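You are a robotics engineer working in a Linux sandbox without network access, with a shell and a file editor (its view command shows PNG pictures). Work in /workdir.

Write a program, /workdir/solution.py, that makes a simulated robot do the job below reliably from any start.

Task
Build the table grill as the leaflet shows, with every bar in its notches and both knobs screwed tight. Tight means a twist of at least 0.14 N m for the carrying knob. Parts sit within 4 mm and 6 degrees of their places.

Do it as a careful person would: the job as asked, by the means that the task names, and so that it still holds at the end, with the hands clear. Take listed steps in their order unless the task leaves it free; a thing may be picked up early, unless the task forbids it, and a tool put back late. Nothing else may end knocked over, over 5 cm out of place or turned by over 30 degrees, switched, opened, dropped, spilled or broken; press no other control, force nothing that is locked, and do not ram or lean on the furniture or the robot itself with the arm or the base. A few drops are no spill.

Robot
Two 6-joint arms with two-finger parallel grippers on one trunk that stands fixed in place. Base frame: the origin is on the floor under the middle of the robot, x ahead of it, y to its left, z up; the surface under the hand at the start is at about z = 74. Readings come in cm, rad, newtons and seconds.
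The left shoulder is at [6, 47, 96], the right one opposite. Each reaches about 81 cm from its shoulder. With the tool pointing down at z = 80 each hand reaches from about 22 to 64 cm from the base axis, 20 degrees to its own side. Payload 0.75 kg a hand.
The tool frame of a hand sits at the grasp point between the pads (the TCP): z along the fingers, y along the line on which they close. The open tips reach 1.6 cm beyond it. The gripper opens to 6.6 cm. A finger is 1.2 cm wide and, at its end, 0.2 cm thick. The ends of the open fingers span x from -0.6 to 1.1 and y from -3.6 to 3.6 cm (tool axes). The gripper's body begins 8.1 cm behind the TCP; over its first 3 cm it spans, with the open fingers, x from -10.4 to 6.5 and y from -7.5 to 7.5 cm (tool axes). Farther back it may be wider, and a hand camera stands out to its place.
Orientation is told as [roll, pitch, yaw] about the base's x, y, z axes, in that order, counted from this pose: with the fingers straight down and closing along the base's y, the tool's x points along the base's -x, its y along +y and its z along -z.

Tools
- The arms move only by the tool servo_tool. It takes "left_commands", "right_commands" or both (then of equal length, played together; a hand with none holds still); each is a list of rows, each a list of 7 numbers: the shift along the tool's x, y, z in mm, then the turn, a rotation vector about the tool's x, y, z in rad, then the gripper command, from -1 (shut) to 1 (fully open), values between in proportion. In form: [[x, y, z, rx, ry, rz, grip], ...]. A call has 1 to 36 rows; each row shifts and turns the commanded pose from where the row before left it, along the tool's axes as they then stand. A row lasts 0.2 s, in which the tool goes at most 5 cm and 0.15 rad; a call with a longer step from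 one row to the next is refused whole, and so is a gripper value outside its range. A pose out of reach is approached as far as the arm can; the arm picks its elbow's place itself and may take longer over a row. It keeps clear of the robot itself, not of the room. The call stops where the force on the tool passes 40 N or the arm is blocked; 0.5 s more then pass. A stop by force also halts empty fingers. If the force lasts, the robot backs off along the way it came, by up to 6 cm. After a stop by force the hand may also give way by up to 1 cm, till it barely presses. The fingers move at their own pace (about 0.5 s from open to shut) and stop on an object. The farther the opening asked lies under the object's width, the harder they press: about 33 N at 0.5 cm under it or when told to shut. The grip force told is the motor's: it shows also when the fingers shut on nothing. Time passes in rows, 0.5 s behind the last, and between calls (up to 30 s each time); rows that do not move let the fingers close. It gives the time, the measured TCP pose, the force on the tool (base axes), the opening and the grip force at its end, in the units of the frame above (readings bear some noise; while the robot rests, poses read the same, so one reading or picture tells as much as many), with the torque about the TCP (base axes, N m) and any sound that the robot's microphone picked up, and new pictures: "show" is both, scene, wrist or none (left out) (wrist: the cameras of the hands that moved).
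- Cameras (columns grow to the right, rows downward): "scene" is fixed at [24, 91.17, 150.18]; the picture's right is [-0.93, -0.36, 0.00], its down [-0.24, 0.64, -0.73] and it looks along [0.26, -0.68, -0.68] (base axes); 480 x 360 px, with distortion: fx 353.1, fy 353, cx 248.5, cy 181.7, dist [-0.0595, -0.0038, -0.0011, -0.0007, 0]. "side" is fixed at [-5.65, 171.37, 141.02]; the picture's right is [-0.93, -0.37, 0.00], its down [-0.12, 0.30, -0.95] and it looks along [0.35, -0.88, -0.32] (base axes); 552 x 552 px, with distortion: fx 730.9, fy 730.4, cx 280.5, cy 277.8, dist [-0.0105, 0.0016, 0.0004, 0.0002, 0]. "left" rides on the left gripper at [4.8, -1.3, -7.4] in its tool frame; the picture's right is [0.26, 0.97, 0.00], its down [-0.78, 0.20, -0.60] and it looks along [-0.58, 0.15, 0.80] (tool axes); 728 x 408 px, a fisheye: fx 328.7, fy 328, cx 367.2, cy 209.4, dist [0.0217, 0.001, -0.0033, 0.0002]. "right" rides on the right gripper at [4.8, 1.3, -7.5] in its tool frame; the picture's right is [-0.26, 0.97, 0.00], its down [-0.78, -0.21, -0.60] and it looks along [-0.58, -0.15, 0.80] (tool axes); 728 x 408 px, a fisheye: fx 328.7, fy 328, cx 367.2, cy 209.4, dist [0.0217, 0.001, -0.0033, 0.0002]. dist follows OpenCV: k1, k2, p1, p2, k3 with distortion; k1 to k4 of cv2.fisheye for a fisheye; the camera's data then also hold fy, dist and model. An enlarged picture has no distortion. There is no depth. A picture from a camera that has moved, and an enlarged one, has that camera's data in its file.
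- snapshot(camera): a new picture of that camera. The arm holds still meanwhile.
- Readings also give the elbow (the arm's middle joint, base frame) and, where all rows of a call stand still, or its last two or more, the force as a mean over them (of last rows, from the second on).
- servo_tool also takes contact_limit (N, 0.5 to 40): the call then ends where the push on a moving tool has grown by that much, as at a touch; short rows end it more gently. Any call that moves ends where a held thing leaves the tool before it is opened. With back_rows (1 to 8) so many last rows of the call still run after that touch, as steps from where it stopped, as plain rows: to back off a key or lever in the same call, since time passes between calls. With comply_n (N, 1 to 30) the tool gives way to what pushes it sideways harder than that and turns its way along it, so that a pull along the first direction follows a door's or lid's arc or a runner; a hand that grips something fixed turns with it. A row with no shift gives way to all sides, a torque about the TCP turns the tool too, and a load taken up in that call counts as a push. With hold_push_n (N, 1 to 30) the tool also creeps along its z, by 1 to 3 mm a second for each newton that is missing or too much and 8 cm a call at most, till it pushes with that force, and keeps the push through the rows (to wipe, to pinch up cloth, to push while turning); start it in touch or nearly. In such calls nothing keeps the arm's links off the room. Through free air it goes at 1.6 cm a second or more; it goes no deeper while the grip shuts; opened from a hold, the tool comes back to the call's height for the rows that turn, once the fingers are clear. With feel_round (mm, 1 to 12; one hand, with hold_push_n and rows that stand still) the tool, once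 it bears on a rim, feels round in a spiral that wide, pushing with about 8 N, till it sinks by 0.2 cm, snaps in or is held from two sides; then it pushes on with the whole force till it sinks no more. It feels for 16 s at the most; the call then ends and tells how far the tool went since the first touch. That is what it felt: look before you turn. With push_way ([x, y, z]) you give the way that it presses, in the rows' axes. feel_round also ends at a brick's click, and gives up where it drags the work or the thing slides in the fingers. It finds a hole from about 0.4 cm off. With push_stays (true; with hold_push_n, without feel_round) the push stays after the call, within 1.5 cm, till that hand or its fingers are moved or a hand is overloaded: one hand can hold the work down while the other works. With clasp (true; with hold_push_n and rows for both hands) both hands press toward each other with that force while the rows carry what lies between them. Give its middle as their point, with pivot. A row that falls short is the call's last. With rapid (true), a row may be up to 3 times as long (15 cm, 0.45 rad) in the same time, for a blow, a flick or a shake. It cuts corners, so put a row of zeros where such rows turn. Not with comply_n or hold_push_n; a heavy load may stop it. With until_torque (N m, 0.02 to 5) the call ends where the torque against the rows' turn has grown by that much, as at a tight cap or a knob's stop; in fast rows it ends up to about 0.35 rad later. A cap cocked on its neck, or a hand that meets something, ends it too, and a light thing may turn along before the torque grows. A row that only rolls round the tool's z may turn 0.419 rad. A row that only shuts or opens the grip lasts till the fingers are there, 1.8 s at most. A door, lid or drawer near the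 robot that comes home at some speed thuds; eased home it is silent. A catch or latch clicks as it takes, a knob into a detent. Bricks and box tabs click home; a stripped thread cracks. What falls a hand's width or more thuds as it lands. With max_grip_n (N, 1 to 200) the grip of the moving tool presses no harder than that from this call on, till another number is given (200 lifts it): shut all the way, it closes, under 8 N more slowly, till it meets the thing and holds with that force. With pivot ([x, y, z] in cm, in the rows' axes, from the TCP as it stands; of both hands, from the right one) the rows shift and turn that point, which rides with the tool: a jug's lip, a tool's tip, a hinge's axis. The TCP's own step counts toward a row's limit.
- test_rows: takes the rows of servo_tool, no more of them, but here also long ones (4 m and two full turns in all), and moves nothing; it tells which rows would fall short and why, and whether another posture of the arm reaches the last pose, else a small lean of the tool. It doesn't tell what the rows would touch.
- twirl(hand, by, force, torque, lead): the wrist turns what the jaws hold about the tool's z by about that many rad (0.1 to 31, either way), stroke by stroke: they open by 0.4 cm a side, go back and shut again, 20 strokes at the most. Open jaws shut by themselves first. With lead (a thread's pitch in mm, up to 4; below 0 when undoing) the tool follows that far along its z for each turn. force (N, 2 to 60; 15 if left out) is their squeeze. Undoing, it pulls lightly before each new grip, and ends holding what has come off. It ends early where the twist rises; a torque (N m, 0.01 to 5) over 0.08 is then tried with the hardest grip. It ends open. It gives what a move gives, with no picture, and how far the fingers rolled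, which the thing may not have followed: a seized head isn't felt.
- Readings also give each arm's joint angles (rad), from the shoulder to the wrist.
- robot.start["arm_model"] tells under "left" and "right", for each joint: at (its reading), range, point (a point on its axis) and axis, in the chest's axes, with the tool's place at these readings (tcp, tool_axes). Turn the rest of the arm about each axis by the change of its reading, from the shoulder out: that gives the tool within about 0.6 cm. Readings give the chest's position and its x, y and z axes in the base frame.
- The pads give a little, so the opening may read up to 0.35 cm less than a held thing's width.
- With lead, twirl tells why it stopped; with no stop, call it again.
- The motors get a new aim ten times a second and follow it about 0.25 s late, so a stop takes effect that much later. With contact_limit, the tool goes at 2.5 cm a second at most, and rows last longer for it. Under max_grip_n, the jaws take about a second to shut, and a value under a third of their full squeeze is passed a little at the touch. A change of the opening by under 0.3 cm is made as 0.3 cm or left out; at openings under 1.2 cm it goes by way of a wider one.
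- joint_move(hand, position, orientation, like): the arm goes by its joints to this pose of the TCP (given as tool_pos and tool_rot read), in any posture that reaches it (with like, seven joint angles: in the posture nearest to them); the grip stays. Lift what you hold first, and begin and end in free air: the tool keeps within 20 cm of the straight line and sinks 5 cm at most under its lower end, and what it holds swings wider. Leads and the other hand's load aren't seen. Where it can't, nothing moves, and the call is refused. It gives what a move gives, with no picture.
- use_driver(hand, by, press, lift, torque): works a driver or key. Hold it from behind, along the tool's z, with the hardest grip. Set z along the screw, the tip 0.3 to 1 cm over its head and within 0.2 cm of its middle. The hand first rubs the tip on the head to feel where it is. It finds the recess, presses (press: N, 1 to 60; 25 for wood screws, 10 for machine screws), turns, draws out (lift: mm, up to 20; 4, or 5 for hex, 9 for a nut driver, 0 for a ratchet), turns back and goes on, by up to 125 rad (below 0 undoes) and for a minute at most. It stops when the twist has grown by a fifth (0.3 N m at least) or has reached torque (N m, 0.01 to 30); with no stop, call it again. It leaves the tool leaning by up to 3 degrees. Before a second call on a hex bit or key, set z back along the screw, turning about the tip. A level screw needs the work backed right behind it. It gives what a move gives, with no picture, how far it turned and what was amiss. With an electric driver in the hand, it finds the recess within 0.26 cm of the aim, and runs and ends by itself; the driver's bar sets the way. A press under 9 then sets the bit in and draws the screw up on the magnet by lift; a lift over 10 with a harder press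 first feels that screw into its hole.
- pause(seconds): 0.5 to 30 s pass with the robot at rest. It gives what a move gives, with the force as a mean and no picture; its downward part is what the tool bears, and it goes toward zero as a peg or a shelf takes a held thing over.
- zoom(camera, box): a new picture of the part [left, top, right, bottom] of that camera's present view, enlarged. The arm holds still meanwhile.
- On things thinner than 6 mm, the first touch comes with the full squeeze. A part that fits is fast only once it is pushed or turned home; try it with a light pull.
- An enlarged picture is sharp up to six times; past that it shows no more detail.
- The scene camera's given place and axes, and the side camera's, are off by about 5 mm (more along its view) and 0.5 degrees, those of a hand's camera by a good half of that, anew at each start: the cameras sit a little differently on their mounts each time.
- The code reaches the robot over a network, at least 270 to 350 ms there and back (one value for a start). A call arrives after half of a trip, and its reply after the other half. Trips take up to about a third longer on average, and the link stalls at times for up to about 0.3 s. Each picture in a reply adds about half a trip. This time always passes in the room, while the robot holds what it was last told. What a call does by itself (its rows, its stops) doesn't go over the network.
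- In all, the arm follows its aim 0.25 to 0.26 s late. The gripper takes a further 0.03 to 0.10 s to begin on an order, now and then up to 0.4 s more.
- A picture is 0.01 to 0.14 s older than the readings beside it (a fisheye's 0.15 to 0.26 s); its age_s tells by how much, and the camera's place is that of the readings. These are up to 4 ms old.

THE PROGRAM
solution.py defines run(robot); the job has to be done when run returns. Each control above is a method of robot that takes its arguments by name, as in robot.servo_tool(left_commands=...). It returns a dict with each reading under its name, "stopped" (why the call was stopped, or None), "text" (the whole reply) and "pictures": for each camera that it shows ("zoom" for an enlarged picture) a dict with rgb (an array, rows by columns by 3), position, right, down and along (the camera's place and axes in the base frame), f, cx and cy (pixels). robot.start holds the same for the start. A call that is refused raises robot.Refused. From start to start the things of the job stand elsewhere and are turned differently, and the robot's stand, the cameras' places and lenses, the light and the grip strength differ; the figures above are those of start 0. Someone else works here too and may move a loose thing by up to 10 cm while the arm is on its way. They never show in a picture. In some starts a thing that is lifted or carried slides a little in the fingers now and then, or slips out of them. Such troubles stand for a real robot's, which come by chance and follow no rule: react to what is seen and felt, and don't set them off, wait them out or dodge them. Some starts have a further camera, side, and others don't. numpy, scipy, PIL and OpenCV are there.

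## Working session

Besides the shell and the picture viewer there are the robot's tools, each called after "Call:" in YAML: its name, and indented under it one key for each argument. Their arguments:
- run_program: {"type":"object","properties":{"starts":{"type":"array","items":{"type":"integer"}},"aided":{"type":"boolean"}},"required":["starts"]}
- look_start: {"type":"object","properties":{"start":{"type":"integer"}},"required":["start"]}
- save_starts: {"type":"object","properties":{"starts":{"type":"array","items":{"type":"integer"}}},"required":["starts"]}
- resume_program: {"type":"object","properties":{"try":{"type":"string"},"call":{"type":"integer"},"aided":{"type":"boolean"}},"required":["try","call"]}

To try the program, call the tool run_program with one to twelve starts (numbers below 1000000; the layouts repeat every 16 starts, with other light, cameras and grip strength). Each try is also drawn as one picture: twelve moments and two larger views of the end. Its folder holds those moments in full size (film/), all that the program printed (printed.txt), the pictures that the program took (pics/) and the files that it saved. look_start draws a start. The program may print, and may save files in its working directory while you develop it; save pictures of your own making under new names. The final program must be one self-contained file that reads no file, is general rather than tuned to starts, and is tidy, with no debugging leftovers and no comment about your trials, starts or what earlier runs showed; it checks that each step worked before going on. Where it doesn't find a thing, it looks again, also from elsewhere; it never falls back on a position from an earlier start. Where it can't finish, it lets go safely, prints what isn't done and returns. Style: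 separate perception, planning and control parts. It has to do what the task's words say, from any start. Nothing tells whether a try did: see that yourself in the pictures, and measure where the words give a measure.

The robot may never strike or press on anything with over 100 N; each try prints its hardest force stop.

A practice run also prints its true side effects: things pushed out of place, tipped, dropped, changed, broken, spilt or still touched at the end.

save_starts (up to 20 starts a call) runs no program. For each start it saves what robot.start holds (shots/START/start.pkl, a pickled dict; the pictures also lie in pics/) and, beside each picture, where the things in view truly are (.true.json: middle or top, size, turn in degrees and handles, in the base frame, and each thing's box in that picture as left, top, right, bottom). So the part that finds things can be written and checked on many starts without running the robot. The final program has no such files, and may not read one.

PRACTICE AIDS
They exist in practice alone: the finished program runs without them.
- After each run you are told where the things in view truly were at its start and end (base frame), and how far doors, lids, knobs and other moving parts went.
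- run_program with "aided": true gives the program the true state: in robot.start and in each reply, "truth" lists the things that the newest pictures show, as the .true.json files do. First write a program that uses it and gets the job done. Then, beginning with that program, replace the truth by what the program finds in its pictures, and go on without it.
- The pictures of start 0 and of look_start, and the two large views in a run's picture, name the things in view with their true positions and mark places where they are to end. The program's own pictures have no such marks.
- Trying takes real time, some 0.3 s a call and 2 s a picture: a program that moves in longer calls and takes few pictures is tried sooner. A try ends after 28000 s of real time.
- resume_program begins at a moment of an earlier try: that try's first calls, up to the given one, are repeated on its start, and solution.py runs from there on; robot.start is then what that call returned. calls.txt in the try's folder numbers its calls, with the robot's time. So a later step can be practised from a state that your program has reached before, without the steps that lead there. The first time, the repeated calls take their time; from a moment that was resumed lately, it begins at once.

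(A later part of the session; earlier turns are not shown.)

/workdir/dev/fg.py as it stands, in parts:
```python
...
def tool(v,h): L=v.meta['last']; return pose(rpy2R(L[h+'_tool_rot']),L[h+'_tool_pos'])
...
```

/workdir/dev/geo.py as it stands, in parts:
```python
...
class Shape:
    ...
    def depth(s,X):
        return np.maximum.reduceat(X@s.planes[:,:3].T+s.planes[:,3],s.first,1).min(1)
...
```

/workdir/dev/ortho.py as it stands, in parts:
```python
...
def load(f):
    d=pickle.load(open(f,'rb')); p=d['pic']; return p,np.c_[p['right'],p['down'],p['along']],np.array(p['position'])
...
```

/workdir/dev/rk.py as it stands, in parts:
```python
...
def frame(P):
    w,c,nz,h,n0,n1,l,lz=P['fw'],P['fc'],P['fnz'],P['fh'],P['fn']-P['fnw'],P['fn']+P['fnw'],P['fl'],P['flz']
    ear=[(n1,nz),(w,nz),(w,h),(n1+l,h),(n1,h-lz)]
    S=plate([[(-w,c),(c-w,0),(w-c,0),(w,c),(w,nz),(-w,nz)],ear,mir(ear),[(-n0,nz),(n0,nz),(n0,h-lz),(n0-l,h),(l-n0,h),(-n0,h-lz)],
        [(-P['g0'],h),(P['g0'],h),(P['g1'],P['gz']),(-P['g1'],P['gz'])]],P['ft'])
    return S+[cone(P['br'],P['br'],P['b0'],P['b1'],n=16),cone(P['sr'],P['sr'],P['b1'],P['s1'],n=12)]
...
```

View /workdir/v.png

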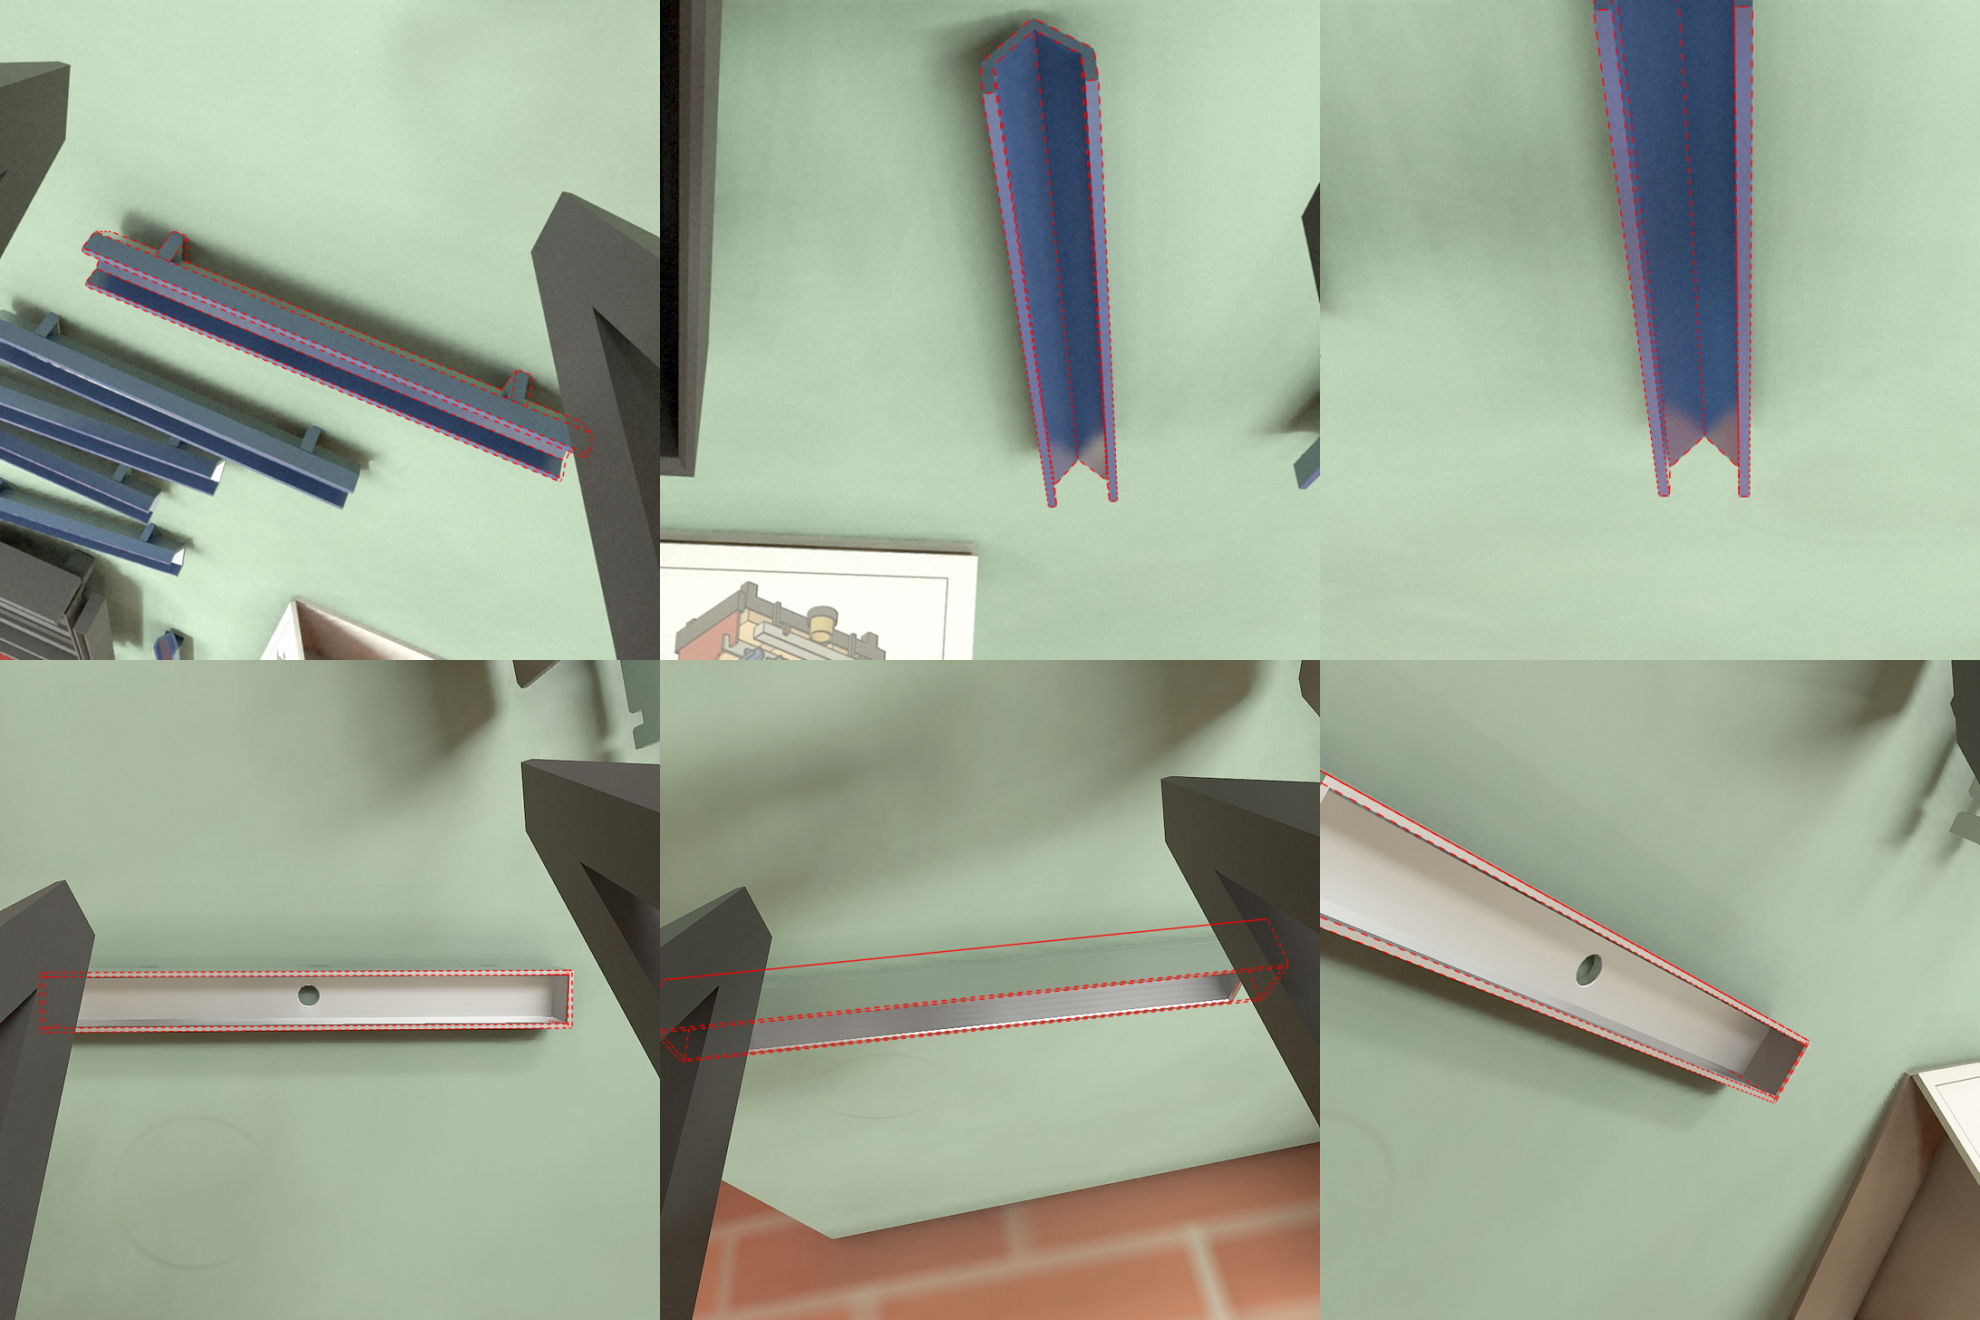

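```bash
mkdir -p /workdir/dev/src && cd /workdir/dev/src && cat > 10_geometry.py <<'EOF'
"""Builds the table grill with two arms and their hand cameras.

Perception finds the parts by their colours and then measures them by fitting the edges of
their models to the pictures.  Planning chooses where the firebox is to stand, the grips, the
viewpoints and the ways.  Control moves the soft arms against their friction.  The job, at the
end of the file, works through the leaflet and checks each step.

Lengths are in cm and angles in rad; a pose is a 4 x 4 matrix in the base frame.
"""
import itertools
import math
from dataclasses import dataclass, field
from functools import lru_cache

import cv2
import numpy as np
from scipy import ndimage
from scipy.spatial.transform import Rotation

TABLE = 74.0
UP = np.array([0.0, 0.0, 1.0])


class Trouble(Exception):
    """A step did not go as planned; the text says how."""


# ======================================================================================
# Geometry
# ======================================================================================

def unit(v):
    v = np.asarray(v, float)
    return v / (np.linalg.norm(v, axis=-1, keepdims=True) + 1e-12)


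def rot(v):
    return cv2.Rodrigues(np.asarray(v, float))[0]


def rotvec(R):
    return Rotation.from_matrix(R).as_rotvec()


def about(axis, angle):
    """The rotation about coordinate axis 0, 1 or 2."""
    c, s = math.cos(angle), math.sin(angle)
    if axis == 2:
        return np.array([[c, -s, 0], [s, c, 0], [0, 0, 1.0]])
    if axis == 1:
        return np.array([[c, 0, s], [0, 1.0, 0], [-s, 0, c]])
    return np.array([[1.0, 0, 0], [0, c, -s], [0, s, c]])


def pose(R=None, p=(0, 0, 0)):
    T = np.eye(4)
    T[:3, 3] = p
    if R is not None:
        T[:3, :3] = R
    return T


def upright(x, y, yaw=0.0, z=TABLE):
    return pose(about(2, yaw), (x, y, z))


def yaw_of(T):
    return math.atan2(T[1, 0], T[0, 0])


def wrap(angle):
    return (angle + np.pi) % (2 * np.pi) - np.pi


def shifted(T, d):
    return pose(T[:3, :3], T[:3, 3] + d)


def inv(T):
    return pose(T[:3, :3].T, -T[:3, :3].T @ T[:3, 3])


def apply(T, X):
    return np.asarray(X, float) @ T[:3, :3].T + T[:3, 3]


def twist(d):
    """The pose made of a shift d[:3] and a rotation vector d[3:]."""
    return pose(rot(d[3:]), d[:3])


def untwist(T):
    return np.r_[T[:3, 3], rotvec(T[:3, :3])]


def adjoint(T):
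    """Takes small twists from the frame T to the frame in which T is given."""
    R = T[:3, :3]
    return np.block([[R, np.cross(T[:3, 3], R.T).T], [np.zeros((3, 3)), R]])


def blend(A, B, t):
    return A @ twist(t * untwist(inv(A) @ B))


def nearest_rotation(M):
    u, _, vt = np.linalg.svd(M)
    return u @ vt


class Solid:
    """A convex body between two matching polygons.

    Where the body is round, its facet edges show only on its silhouette: "mantle" marks the
    edges that join the polygons as such, "ends" those of the polygons themselves.
    """

    def __init__(self, a, b, smooth=None):
        self.a, self.b, self.smooth = np.asarray(a, float), np.asarray(b, float), smooth

    def moved(self, T):
        return Solid(apply(T, self.a), apply(T, self.b), self.smooth)

    def edges(self):
        a, b = self.a, self.b
        on_ends = np.arange(3 * len(a)) < 2 * len(a)
        smooth = (on_ends & (self.smooth == "ends")) | (~on_ends & (self.smooth == "mantle"))
        return np.r_[a, b, a], np.r_[np.roll(a, -1, 0), np.roll(b, -1, 0), b], smooth

    def planes(self):
        a, b = self.a, self.b
        a1, b1 = np.roll(a, -1, 0), np.roll(b, -1, 0)
        n = unit(np.r_[np.cross(b1 - a, b - a1), [np.cross(a, a1).sum(0)], [np.cross(b, b1).sum(0)]])
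        p = np.r_[(a + a1 + b + b1) / 4, [a.mean(0)], [b.mean(0)]]
        n *= np.sign(((p - (a.mean(0) + b.mean(0)) / 2) * n).sum(1))[:, None]
        return np.c_[n, -(n * p).sum(1)]


def prism(polygon, low, high, axis=2):
    polygon = np.asarray(polygon, float)
    return Solid(np.insert(polygon, axis, low, 1), np.insert(polygon, axis, high, 1))


def box(x0, x1, y0, y1, z0, z1):
    return prism([(x0, y0), (x1, y0), (x1, y1), (x0, y1)], z0, z1)


def cone(r0, r1, z0, z1, centre=(0, 0), n=20):
    angles = np.arange(n) * 2 * np.pi / n
    circle = np.c_[np.cos(angles), np.sin(angles)]
    return Solid(np.insert(centre + r0 * circle, 2, z0, 1), np.insert(centre + r1 * circle, 2, z1, 1), "mantle")


def lathe(profile, centre=(0, 0), n=20):
    """The ring that a convex (radius, height) profile sweeps."""
    r, z = np.transpose(profile)
    cuts = [np.c_[centre[0] + r * np.cos(a), centre[1] + r * np.sin(a), z] for a in np.linspace(0, 2 * np.pi, n + 1)]
    return [Solid(a, b, "ends") for a, b in zip(cuts, cuts[1:])]


def socket(x, y, half_x, half_y, wall, z0, z1, lead, lead_depth):
    """Four walls round a rectangular opening with a chamfered lead-in."""
    def cut(centre, half, s):
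        return [(centre + s * half, z0), (centre + s * (half + wall), z0), (centre + s * (half + wall), z1),
                (centre + s * (half + lead), z1), (centre + s * half, z1 - lead_depth)]
    return [solid for s in (-1, 1) for solid in (
        prism(cut(x, half_x, s), y - half_y - wall, y + half_y + wall, 1),
        prism(cut(y, half_y, s), x - half_x - wall, x + half_x + wall, 0))]


def mirrored(polygon):
    return [(-x, z) for x, z in polygon]


class Body:
    """A union of convex solids that points and rays can be tested against."""

    def __init__(self, solids):
        self.solids = solids
        planes = [solid.planes() for solid in solids]
        self.planes = np.concatenate(planes).astype("f4")
        self.first = np.cumsum([0] + [len(p) for p in planes[:-1]])
        self.corners = np.concatenate([np.r_[solid.a, solid.b] for solid in solids])
        self.low, self.high = self.corners.min(0), self.corners.max(0)
        self.centre, self.radius = (self.low + self.high) / 2, np.linalg.norm(self.high - self.low) / 2

    def distance(self, X):
        """A lower bound of the points' distances, below zero inside."""
        heights = X.astype("f4") @ self.planes[:, :3].T + self.planes[:, 3]
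        return np.maximum.reduceat(heights, self.first, 1).min(1)

    def hides(self, eye, X, grow=0.0):
        """Which of the points this body, grown a little, hides from the eye."""
        rays = X - eye
        along = np.clip(rays @ (self.centre - eye) / (rays * rays).sum(1), 0, 1)
        hidden = np.linalg.norm(eye + along[:, None] * rays - self.centre, axis=1) < self.radius + 2 * grow
        if hidden.any():
            start = (self.planes[:, :3] @ eye + self.planes[:, 3] - grow).astype("f4")
            slope = rays[hidden].astype("f4") @ self.planes[:, :3].T
            with np.errstate(divide="ignore", invalid="ignore"):
                t = -start / slope
            enter = np.maximum.reduceat(np.where(slope < 0, t, 0), self.first, 1)
            leave = np.minimum.reduceat(np.where(slope >= 0, t, 1), self.first, 1)
            hidden[hidden] = (np.maximum(enter, 0) < np.minimum(leave, 1)).any(1)
        return hidden


class Shape(Body):
    """A body with sample points along the edges of its surface."""

    def __init__(self, solids, step=0.4, wanted=None):
        super().__init__(solids)
        A, B, smooth = (np.concatenate(part) for part in zip(*(solid.edges() for solid in solids)))
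        length = np.linalg.norm(B - A, axis=1)
        count = np.where(length > 0.15, np.maximum(1, np.round(length / step)), 0).astype(int)
        edge = np.repeat(np.arange(len(A)), count)
        X = A[edge] + np.concatenate([(np.arange(n) + 0.5) / n for n in count if n])[:, None] * (B - A)[edge]
        D = unit(B - A)[edge]
        # A small ring of probes round a sample tells a true edge from a seam between two solids.
        u = unit(np.cross(D, [0.31, 0.53, 0.79]))
        ring = np.stack([np.cos(a) * u + np.sin(a) * np.cross(D, u) for a in np.arange(48) * np.pi / 24 + 0.013])
        inside = np.stack([self.distance(X + 0.01 * probe) < 0 for probe in ring])
        filled = inside.sum(0)
        keep = ((filled > 0) & (filled < 46) & (np.abs(filled - 24) > 2)) | (smooth[edge] & (filled < 30))
        keep &= np.isin(np.arange(len(X)), np.unique(np.c_[X, np.abs(D)].round(2), axis=0, return_index=True)[1])
        if wanted:
            keep &= wanted(X)
        self.points, self.directions, self.smooth = X[keep], D[keep], smooth[edge][keep]
        self.normals = unit(-(ring * inside[:, :, None]).sum(0))[keep]
        self.spacing = (length / np.maximum(count, 1))[edge][keep]

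    def visible(self, eye):
        """The indices of the edge samples that show from the eye."""
        X = self.points + 0.004 * self.normals
        rays = unit(X - eye)
        sharp = ~self.smooth | (np.abs((rays * self.normals).sum(1)) < 0.16)
        index = np.flatnonzero(sharp & (np.abs((rays * self.directions).sum(1)) < 0.985))
        return index[~self.hides(eye, X[index])]
EOF
cat > 20_models.py <<'EOF'


# ======================================================================================
# Models of the things.  Each stands upright on its origin with its length along x; the
# firebox has its grease ring toward -y.
# ======================================================================================

def plate(polygons, thickness):
    return [prism(polygon, -thickness / 2, thickness / 2, 1) for polygon in polygons]


def firebox_solids():
    solids = [box(-11.4, 11.4, -7, 7, 2.0, 2.4), cone(2.07, 2.07, 2.0, 2.4, (0, -9.1))]
    solids += socket(0, 0, 11.1, 6.7, 0.3, 2.4, 4.2, 0.08, 0.13)
    solids += socket(0, 8.14, 10.05, 0.18, 0.3, 2.0, 4.6, 0.14, 0.24)
    solids += lathe([(1.67, 2.4), (2.07, 2.4), (2.07, 3.4), (1.82, 3.4), (1.67, 3.25)], (0, -9.1))
    for x in (-7.2, 0, 7.2):
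        solids += socket(x, 0, 2.67, 5.57, 0.315, 2.4, 3.0, 0.15, 0.22)
    for s in (-1, 1):
        solids += socket(s * 12.05, 0, 0.25, 6.55, 0.3, 2.0, 5.0, 0.15, 0.25)
        solids += [box(s * 6.2, s * 6.8, *rest) for rest in (
            (-7.78, -7.0, 2.0, 6.6), (-10.18, -6.82, 6.6, 7.18), (-10.18, -9.68, 7.18, 8.18), (-7.32, -6.82, 7.18, 8.18))]
        solids += [box(s * 9.7, s * 11.1, t * 5.4, t * 6.8, 0, 2.0) for t in (-1, 1)]
    return solids


def brick_solids():
    return [box(-5.5, 5.5, -2.6, 2.6, 0, 2.6)]


def cup_solids():
    return [cone(1.6, 1.6, 0, 0.2)] + lathe([(1.45, 0.2), (1.6, 0.2), (1.6, 3.2), (1.45, 3.2)])


def gutter_solids():
    return [box(-10, 10, -1.1, 1.1, 0.3, 0.45)] + socket(0, 0, 9.85, 0.95, 0.15, 0.45, 1.7, 0.001, 0.01)


def frame_solids():
    ear = [(5.06, 6.5), (6.5, 6.5), (6.5, 7.5), (5.18, 7.5), (5.06, 7.3)]
    return plate([[(-6.5, 0.3), (-6.2, 0), (6.2, 0), (6.5, 0.3), (6.5, 6.5), (-6.5, 6.5)], ear, mirrored(ear),
                  [(-4.54, 6.5), (4.54, 6.5), (4.54, 7.3), (4.42, 7.5), (-4.42, 7.5), (-4.54, 7.3)],
                  [(-2.6, 7.5), (2.6, 7.5), (0.9, 9.2), (-0.9, 9.2)]], 0.4) + [
        cone(0.7, 0.7, 9.1, 9.6), cone(0.29, 0.29, 9.6, 10.8)]


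def bearer_solids():
    foot = [(12.44, 0), (13.1, 0), (13.1, 0.8), (12.31, 0.8), (12.31, 0.15)]
    end = [(9, 1.6), (13.1, 1.6), (13.1, 2.4), (9.8, 2.4)]
    teeth = [[(x - 1.8, 1.6), (x + 1.8, 1.6), (x + 1, 2.4), (x - 1, 2.4)] for x in (-7.2, -3.6, 0, 3.6, 7.2)]
    return plate([[(-13.1, 0.8), (13.1, 0.8), (13.1, 1.6), (-13.1, 1.6)], foot, mirrored(foot), end, mirrored(end),
                  [(-11.66, 0), (11.66, 0), (11.79, 0.15), (11.79, 0.8), (-11.79, 0.8), (-11.79, 0.15)]] + teeth, 0.4)


def bar_solids():
    slope = [(0, 0.3), (0.9, 1.2), (0.69, 1.29), (0, 0.6)]
    lip = [(0.9, 1.2), (0.9, 1.9), (0.69, 1.9), (0.69, 1.29)]
    leg = [(0, 0), (0.7, 0), (0.7, 1.05), (0, 0.35)]
    return ([prism(p, -7.5, 7.5, 0) for p in (slope, mirrored(slope), lip, mirrored(lip))]
            + [prism(p, s * 5.2, s * 5.67, 0) for p in (leg, mirrored(leg)) for s in (-1, 1)])


def back_plate_solids():
    half = [(9.7, 0), (10, 0.3), (10, 8.84), (8.34, 10.5)]
    return plate([half + mirrored(half)[::-1]], 0.26)


def knob_solids():
    return [cone(1.1, 1.1, 0, 1.7), cone(1.5, 1.5, 1.7, 3.2), cone(1.5, 1.15, 3.2, 3.6)]


def rack_solids():
    """The wooden rack; its plates stand across it, along x."""
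    walls = [2.1, 0.3, -0.3, -4.0, -4.6, -8.35, -8.85, -12.35, -12.85, -16.4, -16.8, -18.75]
    return [box(-4.5, 4.5, -19.4, 2.1, 0, 0.5)] + [box(-2.8, 2.8, a, b, 0.5, 2.37) for a, b in zip(walls[::2], walls[1::2])]


def leaflet_solids():
    """The leaflet on its stand; it faces -y."""
    return [prism([(0, 0), (12, 25), (20, 0)], -18, 18, 0)]


MODELS = {"firebox": firebox_solids, "brick": brick_solids, "cup": cup_solids, "gutter": gutter_solids,
          "frame": frame_solids, "bearer": bearer_solids, "bar": bar_solids, "back plate": back_plate_solids,
          "knob": knob_solids, "rack": rack_solids, "leaflet": leaflet_solids}


@lru_cache(None)
def shape_of(kind):
    return Shape(MODELS[kind](), {"firebox": 0.6, "leaflet": 1.0}.get(kind, 0.3))


RACK_SLOTS = [(kind, upright(0, y, z=1.0)) for kind, y in (
    ("frame", 0), ("frame", -4.3), ("bearer", -8.6), ("bearer", -12.6), ("back plate", -16.6))]

# The leaflet's steps in their order: the kind of part and its seats in the firebox's frame.
STEPS = [
    ("brick", [upright(x, 0, np.pi / 2, 2.4) for x in (-7.2, 0, 7.2)]),
    ("cup", [upright(0, -9.1, 0, 2.4)]),
    ("gutter", [upright(0, -8.5, 0, 6.9)]),
    ("frame", [upright(x, 0, np.pi / 2, 2.4) for x in (-12.05, 12.05)]),
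    ("bearer", [upright(0, y, 0, 8.1) for y in (4.8, -4.8)]),
    ("bar", [upright(x, 0, np.pi / 2, 9.4) for x in (-9, -5.4, -1.8, 1.8, 5.4, 9)]),
    ("back plate", [upright(0, 8.14, 0, 2.4)]),
    ("knob", [upright(x, 0, 0, 12.0) for x in (-12.05, 12.05)]),
]


@dataclass(eq=False)
class Thing:
    """Something on the table.  Its state is "loose", "held", "built" or "fixed"."""
    kind: str
    T: np.ndarray
    state: str = "loose"

    @property
    def shape(self):
        return shape_of(self.kind)

    @property
    def middle(self):
        return apply(self.T, self.shape.centre)


# ======================================================================================
# Model of the robot.  An arm's joints are waist, shoulder, elbow, forearm roll, wrist bend
# and wrist roll.
# ======================================================================================

SHOULDERS = {"left": np.array([6.0, 47.0, 96.0]), "right": np.array([6.0, -47.0, 96.0])}
UPPER_ARM, FOREARM, HAND = np.array([6.0, 0.0, 30.0]), 30.0, 20.0
JOINT_LOW = np.array([-2.6, -1.5, 0.42, -2.0, 0.2, -2.85])
JOINT_HIGH = np.array([2.6, 1.15, 2.9, 2.0, 2.1, 2.85])
FINGERS_DOWN = np.diag([-1.0, 1.0, -1.0])
WIDE_OPEN = 6.6
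FINGERTIP = np.array([0.4, 0.0, 1.55])
STAND = Body([box(-30, 18.5, -75, 75, 0, 83.5), box(-30, 2, -14, 14, 0, 170)]
             + [cone(11, 11, 83, 102, shoulder[:2], 8) for shoulder in SHOULDERS.values()])


def joint_frames(side, q):
    """The points and axes of the six joints, and the pose of the tool."""
    waist = about(2, q[0])
    fore = waist @ about(1, q[1] + q[2])
    rolled = fore @ about(2, q[3])
    R = rolled @ about(1, q[4]) @ about(2, q[5])
    shoulder = SHOULDERS[side]
    elbow = shoulder + waist @ about(1, q[1]) @ UPPER_ARM
    wrist = elbow + FOREARM * fore[:, 2]
    return (np.array([shoulder, shoulder, elbow, elbow, wrist, wrist]),
            np.array([UP, waist[:, 1], waist[:, 1], fore[:, 2], rolled[:, 1], R[:, 2]]),
            pose(R, wrist + HAND * R[:, 2]))


def tool_pose(side, q):
    return joint_frames(side, q)[2]


def joints_for(side, T):
    """The elbow-up joint angles for a tool pose, or for the nearest one where it lies too far."""
    x, y, z = T[:3, 3] - HAND * T[:3, 2] - SHOULDERS[side]
    upper, crank = math.hypot(UPPER_ARM[0], UPPER_ARM[2]), math.atan2(UPPER_ARM[0], UPPER_ARM[2])
    bend = math.acos(max(-1.0, min(1.0, (x * x + y * y + z * z - upper ** 2 - FOREARM ** 2) / (2 * upper * FOREARM))))
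    waist = math.atan2(y, x)
    lean = math.atan2(math.hypot(x, y), z) - math.atan2(FOREARM * math.sin(bend), upper + FOREARM * math.cos(bend))
    M = (about(2, waist) @ about(1, lean + bend)).T @ T[:3, :3]
    return np.array([waist, lean - crank, bend + crank, math.atan2(M[1, 2], M[0, 2]),
                     math.acos(max(-1.0, min(1.0, M[2, 2]))), math.atan2(M[2, 1], -M[2, 0])])


def joint_room(q):
    """How far the posture keeps from the nearest joint limit."""
    return min((q - JOINT_LOW).min(), (JOINT_HIGH - q).min())


def gravity_torques(side, q):
    """The arm's own weight at its joints, in N m."""
    points, axes, T = joint_frames(side, q)
    weights = [(8.0, 1, (points[1] + 2 * points[2]) / 3), (7.0, 3, 0.4 * points[2] + 0.6 * points[4]),
               (8.0, 5, apply(T, (0.0, 0.0, -12.0)))]
    torques = np.zeros(6)
    for weight, last, at in weights:
        lever = (at - points)[:last + 1] / 100
        torques[:last + 1] += weight * (lever[:, 0] * axes[:last + 1, 1] - lever[:, 1] * axes[:last + 1, 0])
    return torques


def finger_solids(gap, whole=True):
    """Both fingers in the tool's frame: their tapering ends and, if whole, their roots."""
    def slab(outline, s, inner, outer):
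        return Solid(*[[(x, s * (gap / 2 + 0.1 * (1.55 - z) + depth(z)), z) for x, z in outline] for depth in (inner, outer)])
    solids = []
    for s in (-1, 1):
        solids.append(slab([(-0.11, 1.55), (0.9, 1.55), (1.78, -3), (-1.74, -3)], s, lambda z: 0, lambda z: 0.67 - 0.33 * z))
        if whole:
            solids += [slab(outline, s, lambda z: 0, lambda z: 1.9) for outline in (
                [(1.78, -3), (2.3, -5.5), (-2.8, -5.5), (-1.74, -3)],
                [(2.1, -4.3), (3.0, -5.1), (3.2, -5.9), (2.6, -6.9), (2.6, -8.5), (-2.2, -8.5), (-3.0, -5.9)])]
        else:
            solids.append(slab([(0.29, -0.25), (0.83, -3), (-0.7, -3)], s, lambda z: -0.012, lambda z: 0.05))
    return solids


@lru_cache(None)
def fingers(gap):
    return Body(finger_solids(gap))


@lru_cache(None)
def hand_balls(gap):
    """Balls (x, y, z, radius) that cover the hand, fine at the fingertips."""
    balls = [(0, y, -9.7, 2.6) for y in (-6, -3, 0, 3, 6)] + [(0, 0, z, 4.0) for z in (-13, -17, -21)]
    balls += [(5.2, y, -9.2, 2.0) for y in (-1.3, 1.3)] + [(-9.6, y, -11.8, 3.0) for y in (-1.3, 1.3)] + [(-5.5, 0, -12.5, 2.5)]
    for s in (-1, 1):
        for z in (1.45, 1.1, 0.7, 0.2, -0.4, -1.1, -1.9, -2.8, -4.0, -5.5, -7.2):
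            radius = min(0.33 - 0.165 * z, 1.1)
            low, high = max(0.45 + 0.36 * (z - 2.5), -3.0) - 0.2 + radius, min(1.2 - 0.19 * z + 0.8 * (z < -5), 3.2) - radius
            for x in np.linspace(low, high, max(2, round((high - low) / max(radius, 0.3)))):
                balls.append((x, s * (gap / 2 + 0.1 * (1.55 - z) + radius), z, radius))
    return np.array(balls)


def arm_balls(side, q, gap):
    """Balls that cover the forearm and the hand."""
    points, _, T = joint_frames(side, q)
    hand = hand_balls(round(gap, 1))
    forearm = points[2] + np.linspace(0, 0.85, 6)[:, None] * (points[4] - points[2])
    return np.r_[np.c_[forearm, np.full(6, 4.0)], np.c_[apply(T, hand[:, :3]), hand[:, 3]]]
EOF
cd .. && python3 - <<'EOF'
import pickle,numpy as np
for s in range(0,16,3):
    st=pickle.load(open(f'/workdir/shots/{s}/start.pkl','rb')); print(st['chest position'],st['left_tool_pos'],st['right_tool_pos'],st['pictures']['left']['right'],st['pictures']['left']['position'])
print(st.keys()); print({k:v for k,v in st['pictures']['left'].items() if k!='rgb'})
d=pickle.load(open('/workdir/runs/007_start3/lz+1.0.pkl','rb')); print({k:v for k,v in d['pic'].items() if k!='rgb'})
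print([ (j['range']) for j in st['arm_model']['left']['joints']] if 'joints' in st['arm_model']['left'] else st['arm_model']['left'])
EOF
```

```text
[0.01, -0.01, 95.99] [36.7, 20.12, 104.03] [33.89, -10.17, 104.73] [-0.2555  0.9667  0.0104] [ 31.92  18.76 111.46]
[0.01, 0.0, 95.99] [34.53, 7.96, 103.05] [36.17, -21.01, 101.72] [-0.2558  0.9667  0.0115] [ 29.71   6.56 110.49]
[0.01, 0.01, 96.01] [31.36, 16.56, 107.74] [33.09, -12.64, 103.6] [-0.2569  0.9664  0.0125] [ 26.58  15.16 115.17]
[-0.0, 0.0, 95.99] [32.73, 13.53, 103.47] [31.06, -17.03, 106.21] [-0.2565  0.9664  0.0118] [ 27.86  12.12 110.87]
[-0.01, 0.01, 95.98] [36.97, 19.54, 101.03] [31.98, -15.22, 103.21] [-0.2563  0.9666  0.009 ] [ 32.19  18.18 108.48]
[-0.01, -0.01, 95.99] [33.23, 12.41, 104.92] [32.27, -14.63, 100.42] [-0.2555  0.9667  0.0133] [ 28.43  11.   112.38]
dict_keys(['stopped', 'text', 'clock', 'left_tool_pos', 'left_tool_rot', 'left_force', 'left_ft_torque', 'left_finger_gap', 'left_grip_force', 'left_joint angles', 'left_elbow', 'right_tool_pos', 'right_tool_rot', 'right_force', 'right_ft_torque', 'right_finger_gap', 'right_grip_force', 'right_joint angles', 'right_elbow', 'chest position', 'chest axes', 'pictures', 'arm_model'])
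{'position': array([ 28.43,  11.  , 112.38]), 'right': array([-0.2555,  0.9667,  0.0133]), 'down': array([0.781 , 0.1982, 0.5922]), 'along': array([ 0.5698,  0.1616, -0.8058]), 'f': 328.7, 'cx': 367.2, 'cy': 209.4, 'fy': 328.0, 'dist': array([ 0.0217,  0.001 , -0.0033,  0.0002]), 'model': 'fisheye', 'age_s': 0.227}
{'position': array([42.28, 60.75, 93.27]), 'right': array([-0.2486,  0.9657,  0.0754]), 'down': array([0.9104, 0.2063, 0.3587]), 'along': array([ 0.3309,  0.1578, -0.9304]), 'f': 687.8, 'cx': 372.8, 'cy': 362.2, 'age_s': 0.193}
{'at': [0.90408, 0.29374, 0.0, 1.21318, 0.0, 1.64951, 0.90338], 'range': [[-3.05433, 3.05433], [-1.81514, 1.22173], [0.0, 0.0], [0.03491, 3.10669], [-3.05433, 3.05433], [-1.8326, 2.19911], [-3.05433, 3.05433]], 'point': [[6.0, 47.0, -4.81], [6.0, 47.0, 0.0], [6.0, 47.0, 0.0], [14.9, 35.69, 26.99], [27.24, 20.01, 28.27], [33.41, 12.16, 28.9], [33.31, 12.29, 18.43]], 'axis': [[0.0, 0.0, -1.0], [0.7859, 0.6184, 0.0], [0.0, 0.0, 0.0], [0.7859, 0.6184, 0.0], [-0.6171, 0.7843, -0.0638], [0.7859, 0.6184, 0.0], [0.0092, -0.0117, 0.9999]], 'slides': [False, False, False, False, False, False, False], 'tcp': [33.23, 12.4, 8.93], 'tool_axes': [[-1.0, -0.0001, 0.0084], [0.0, 0.9999, 0.0117], [-0.0084, 0.0117, -0.9999]]}
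```

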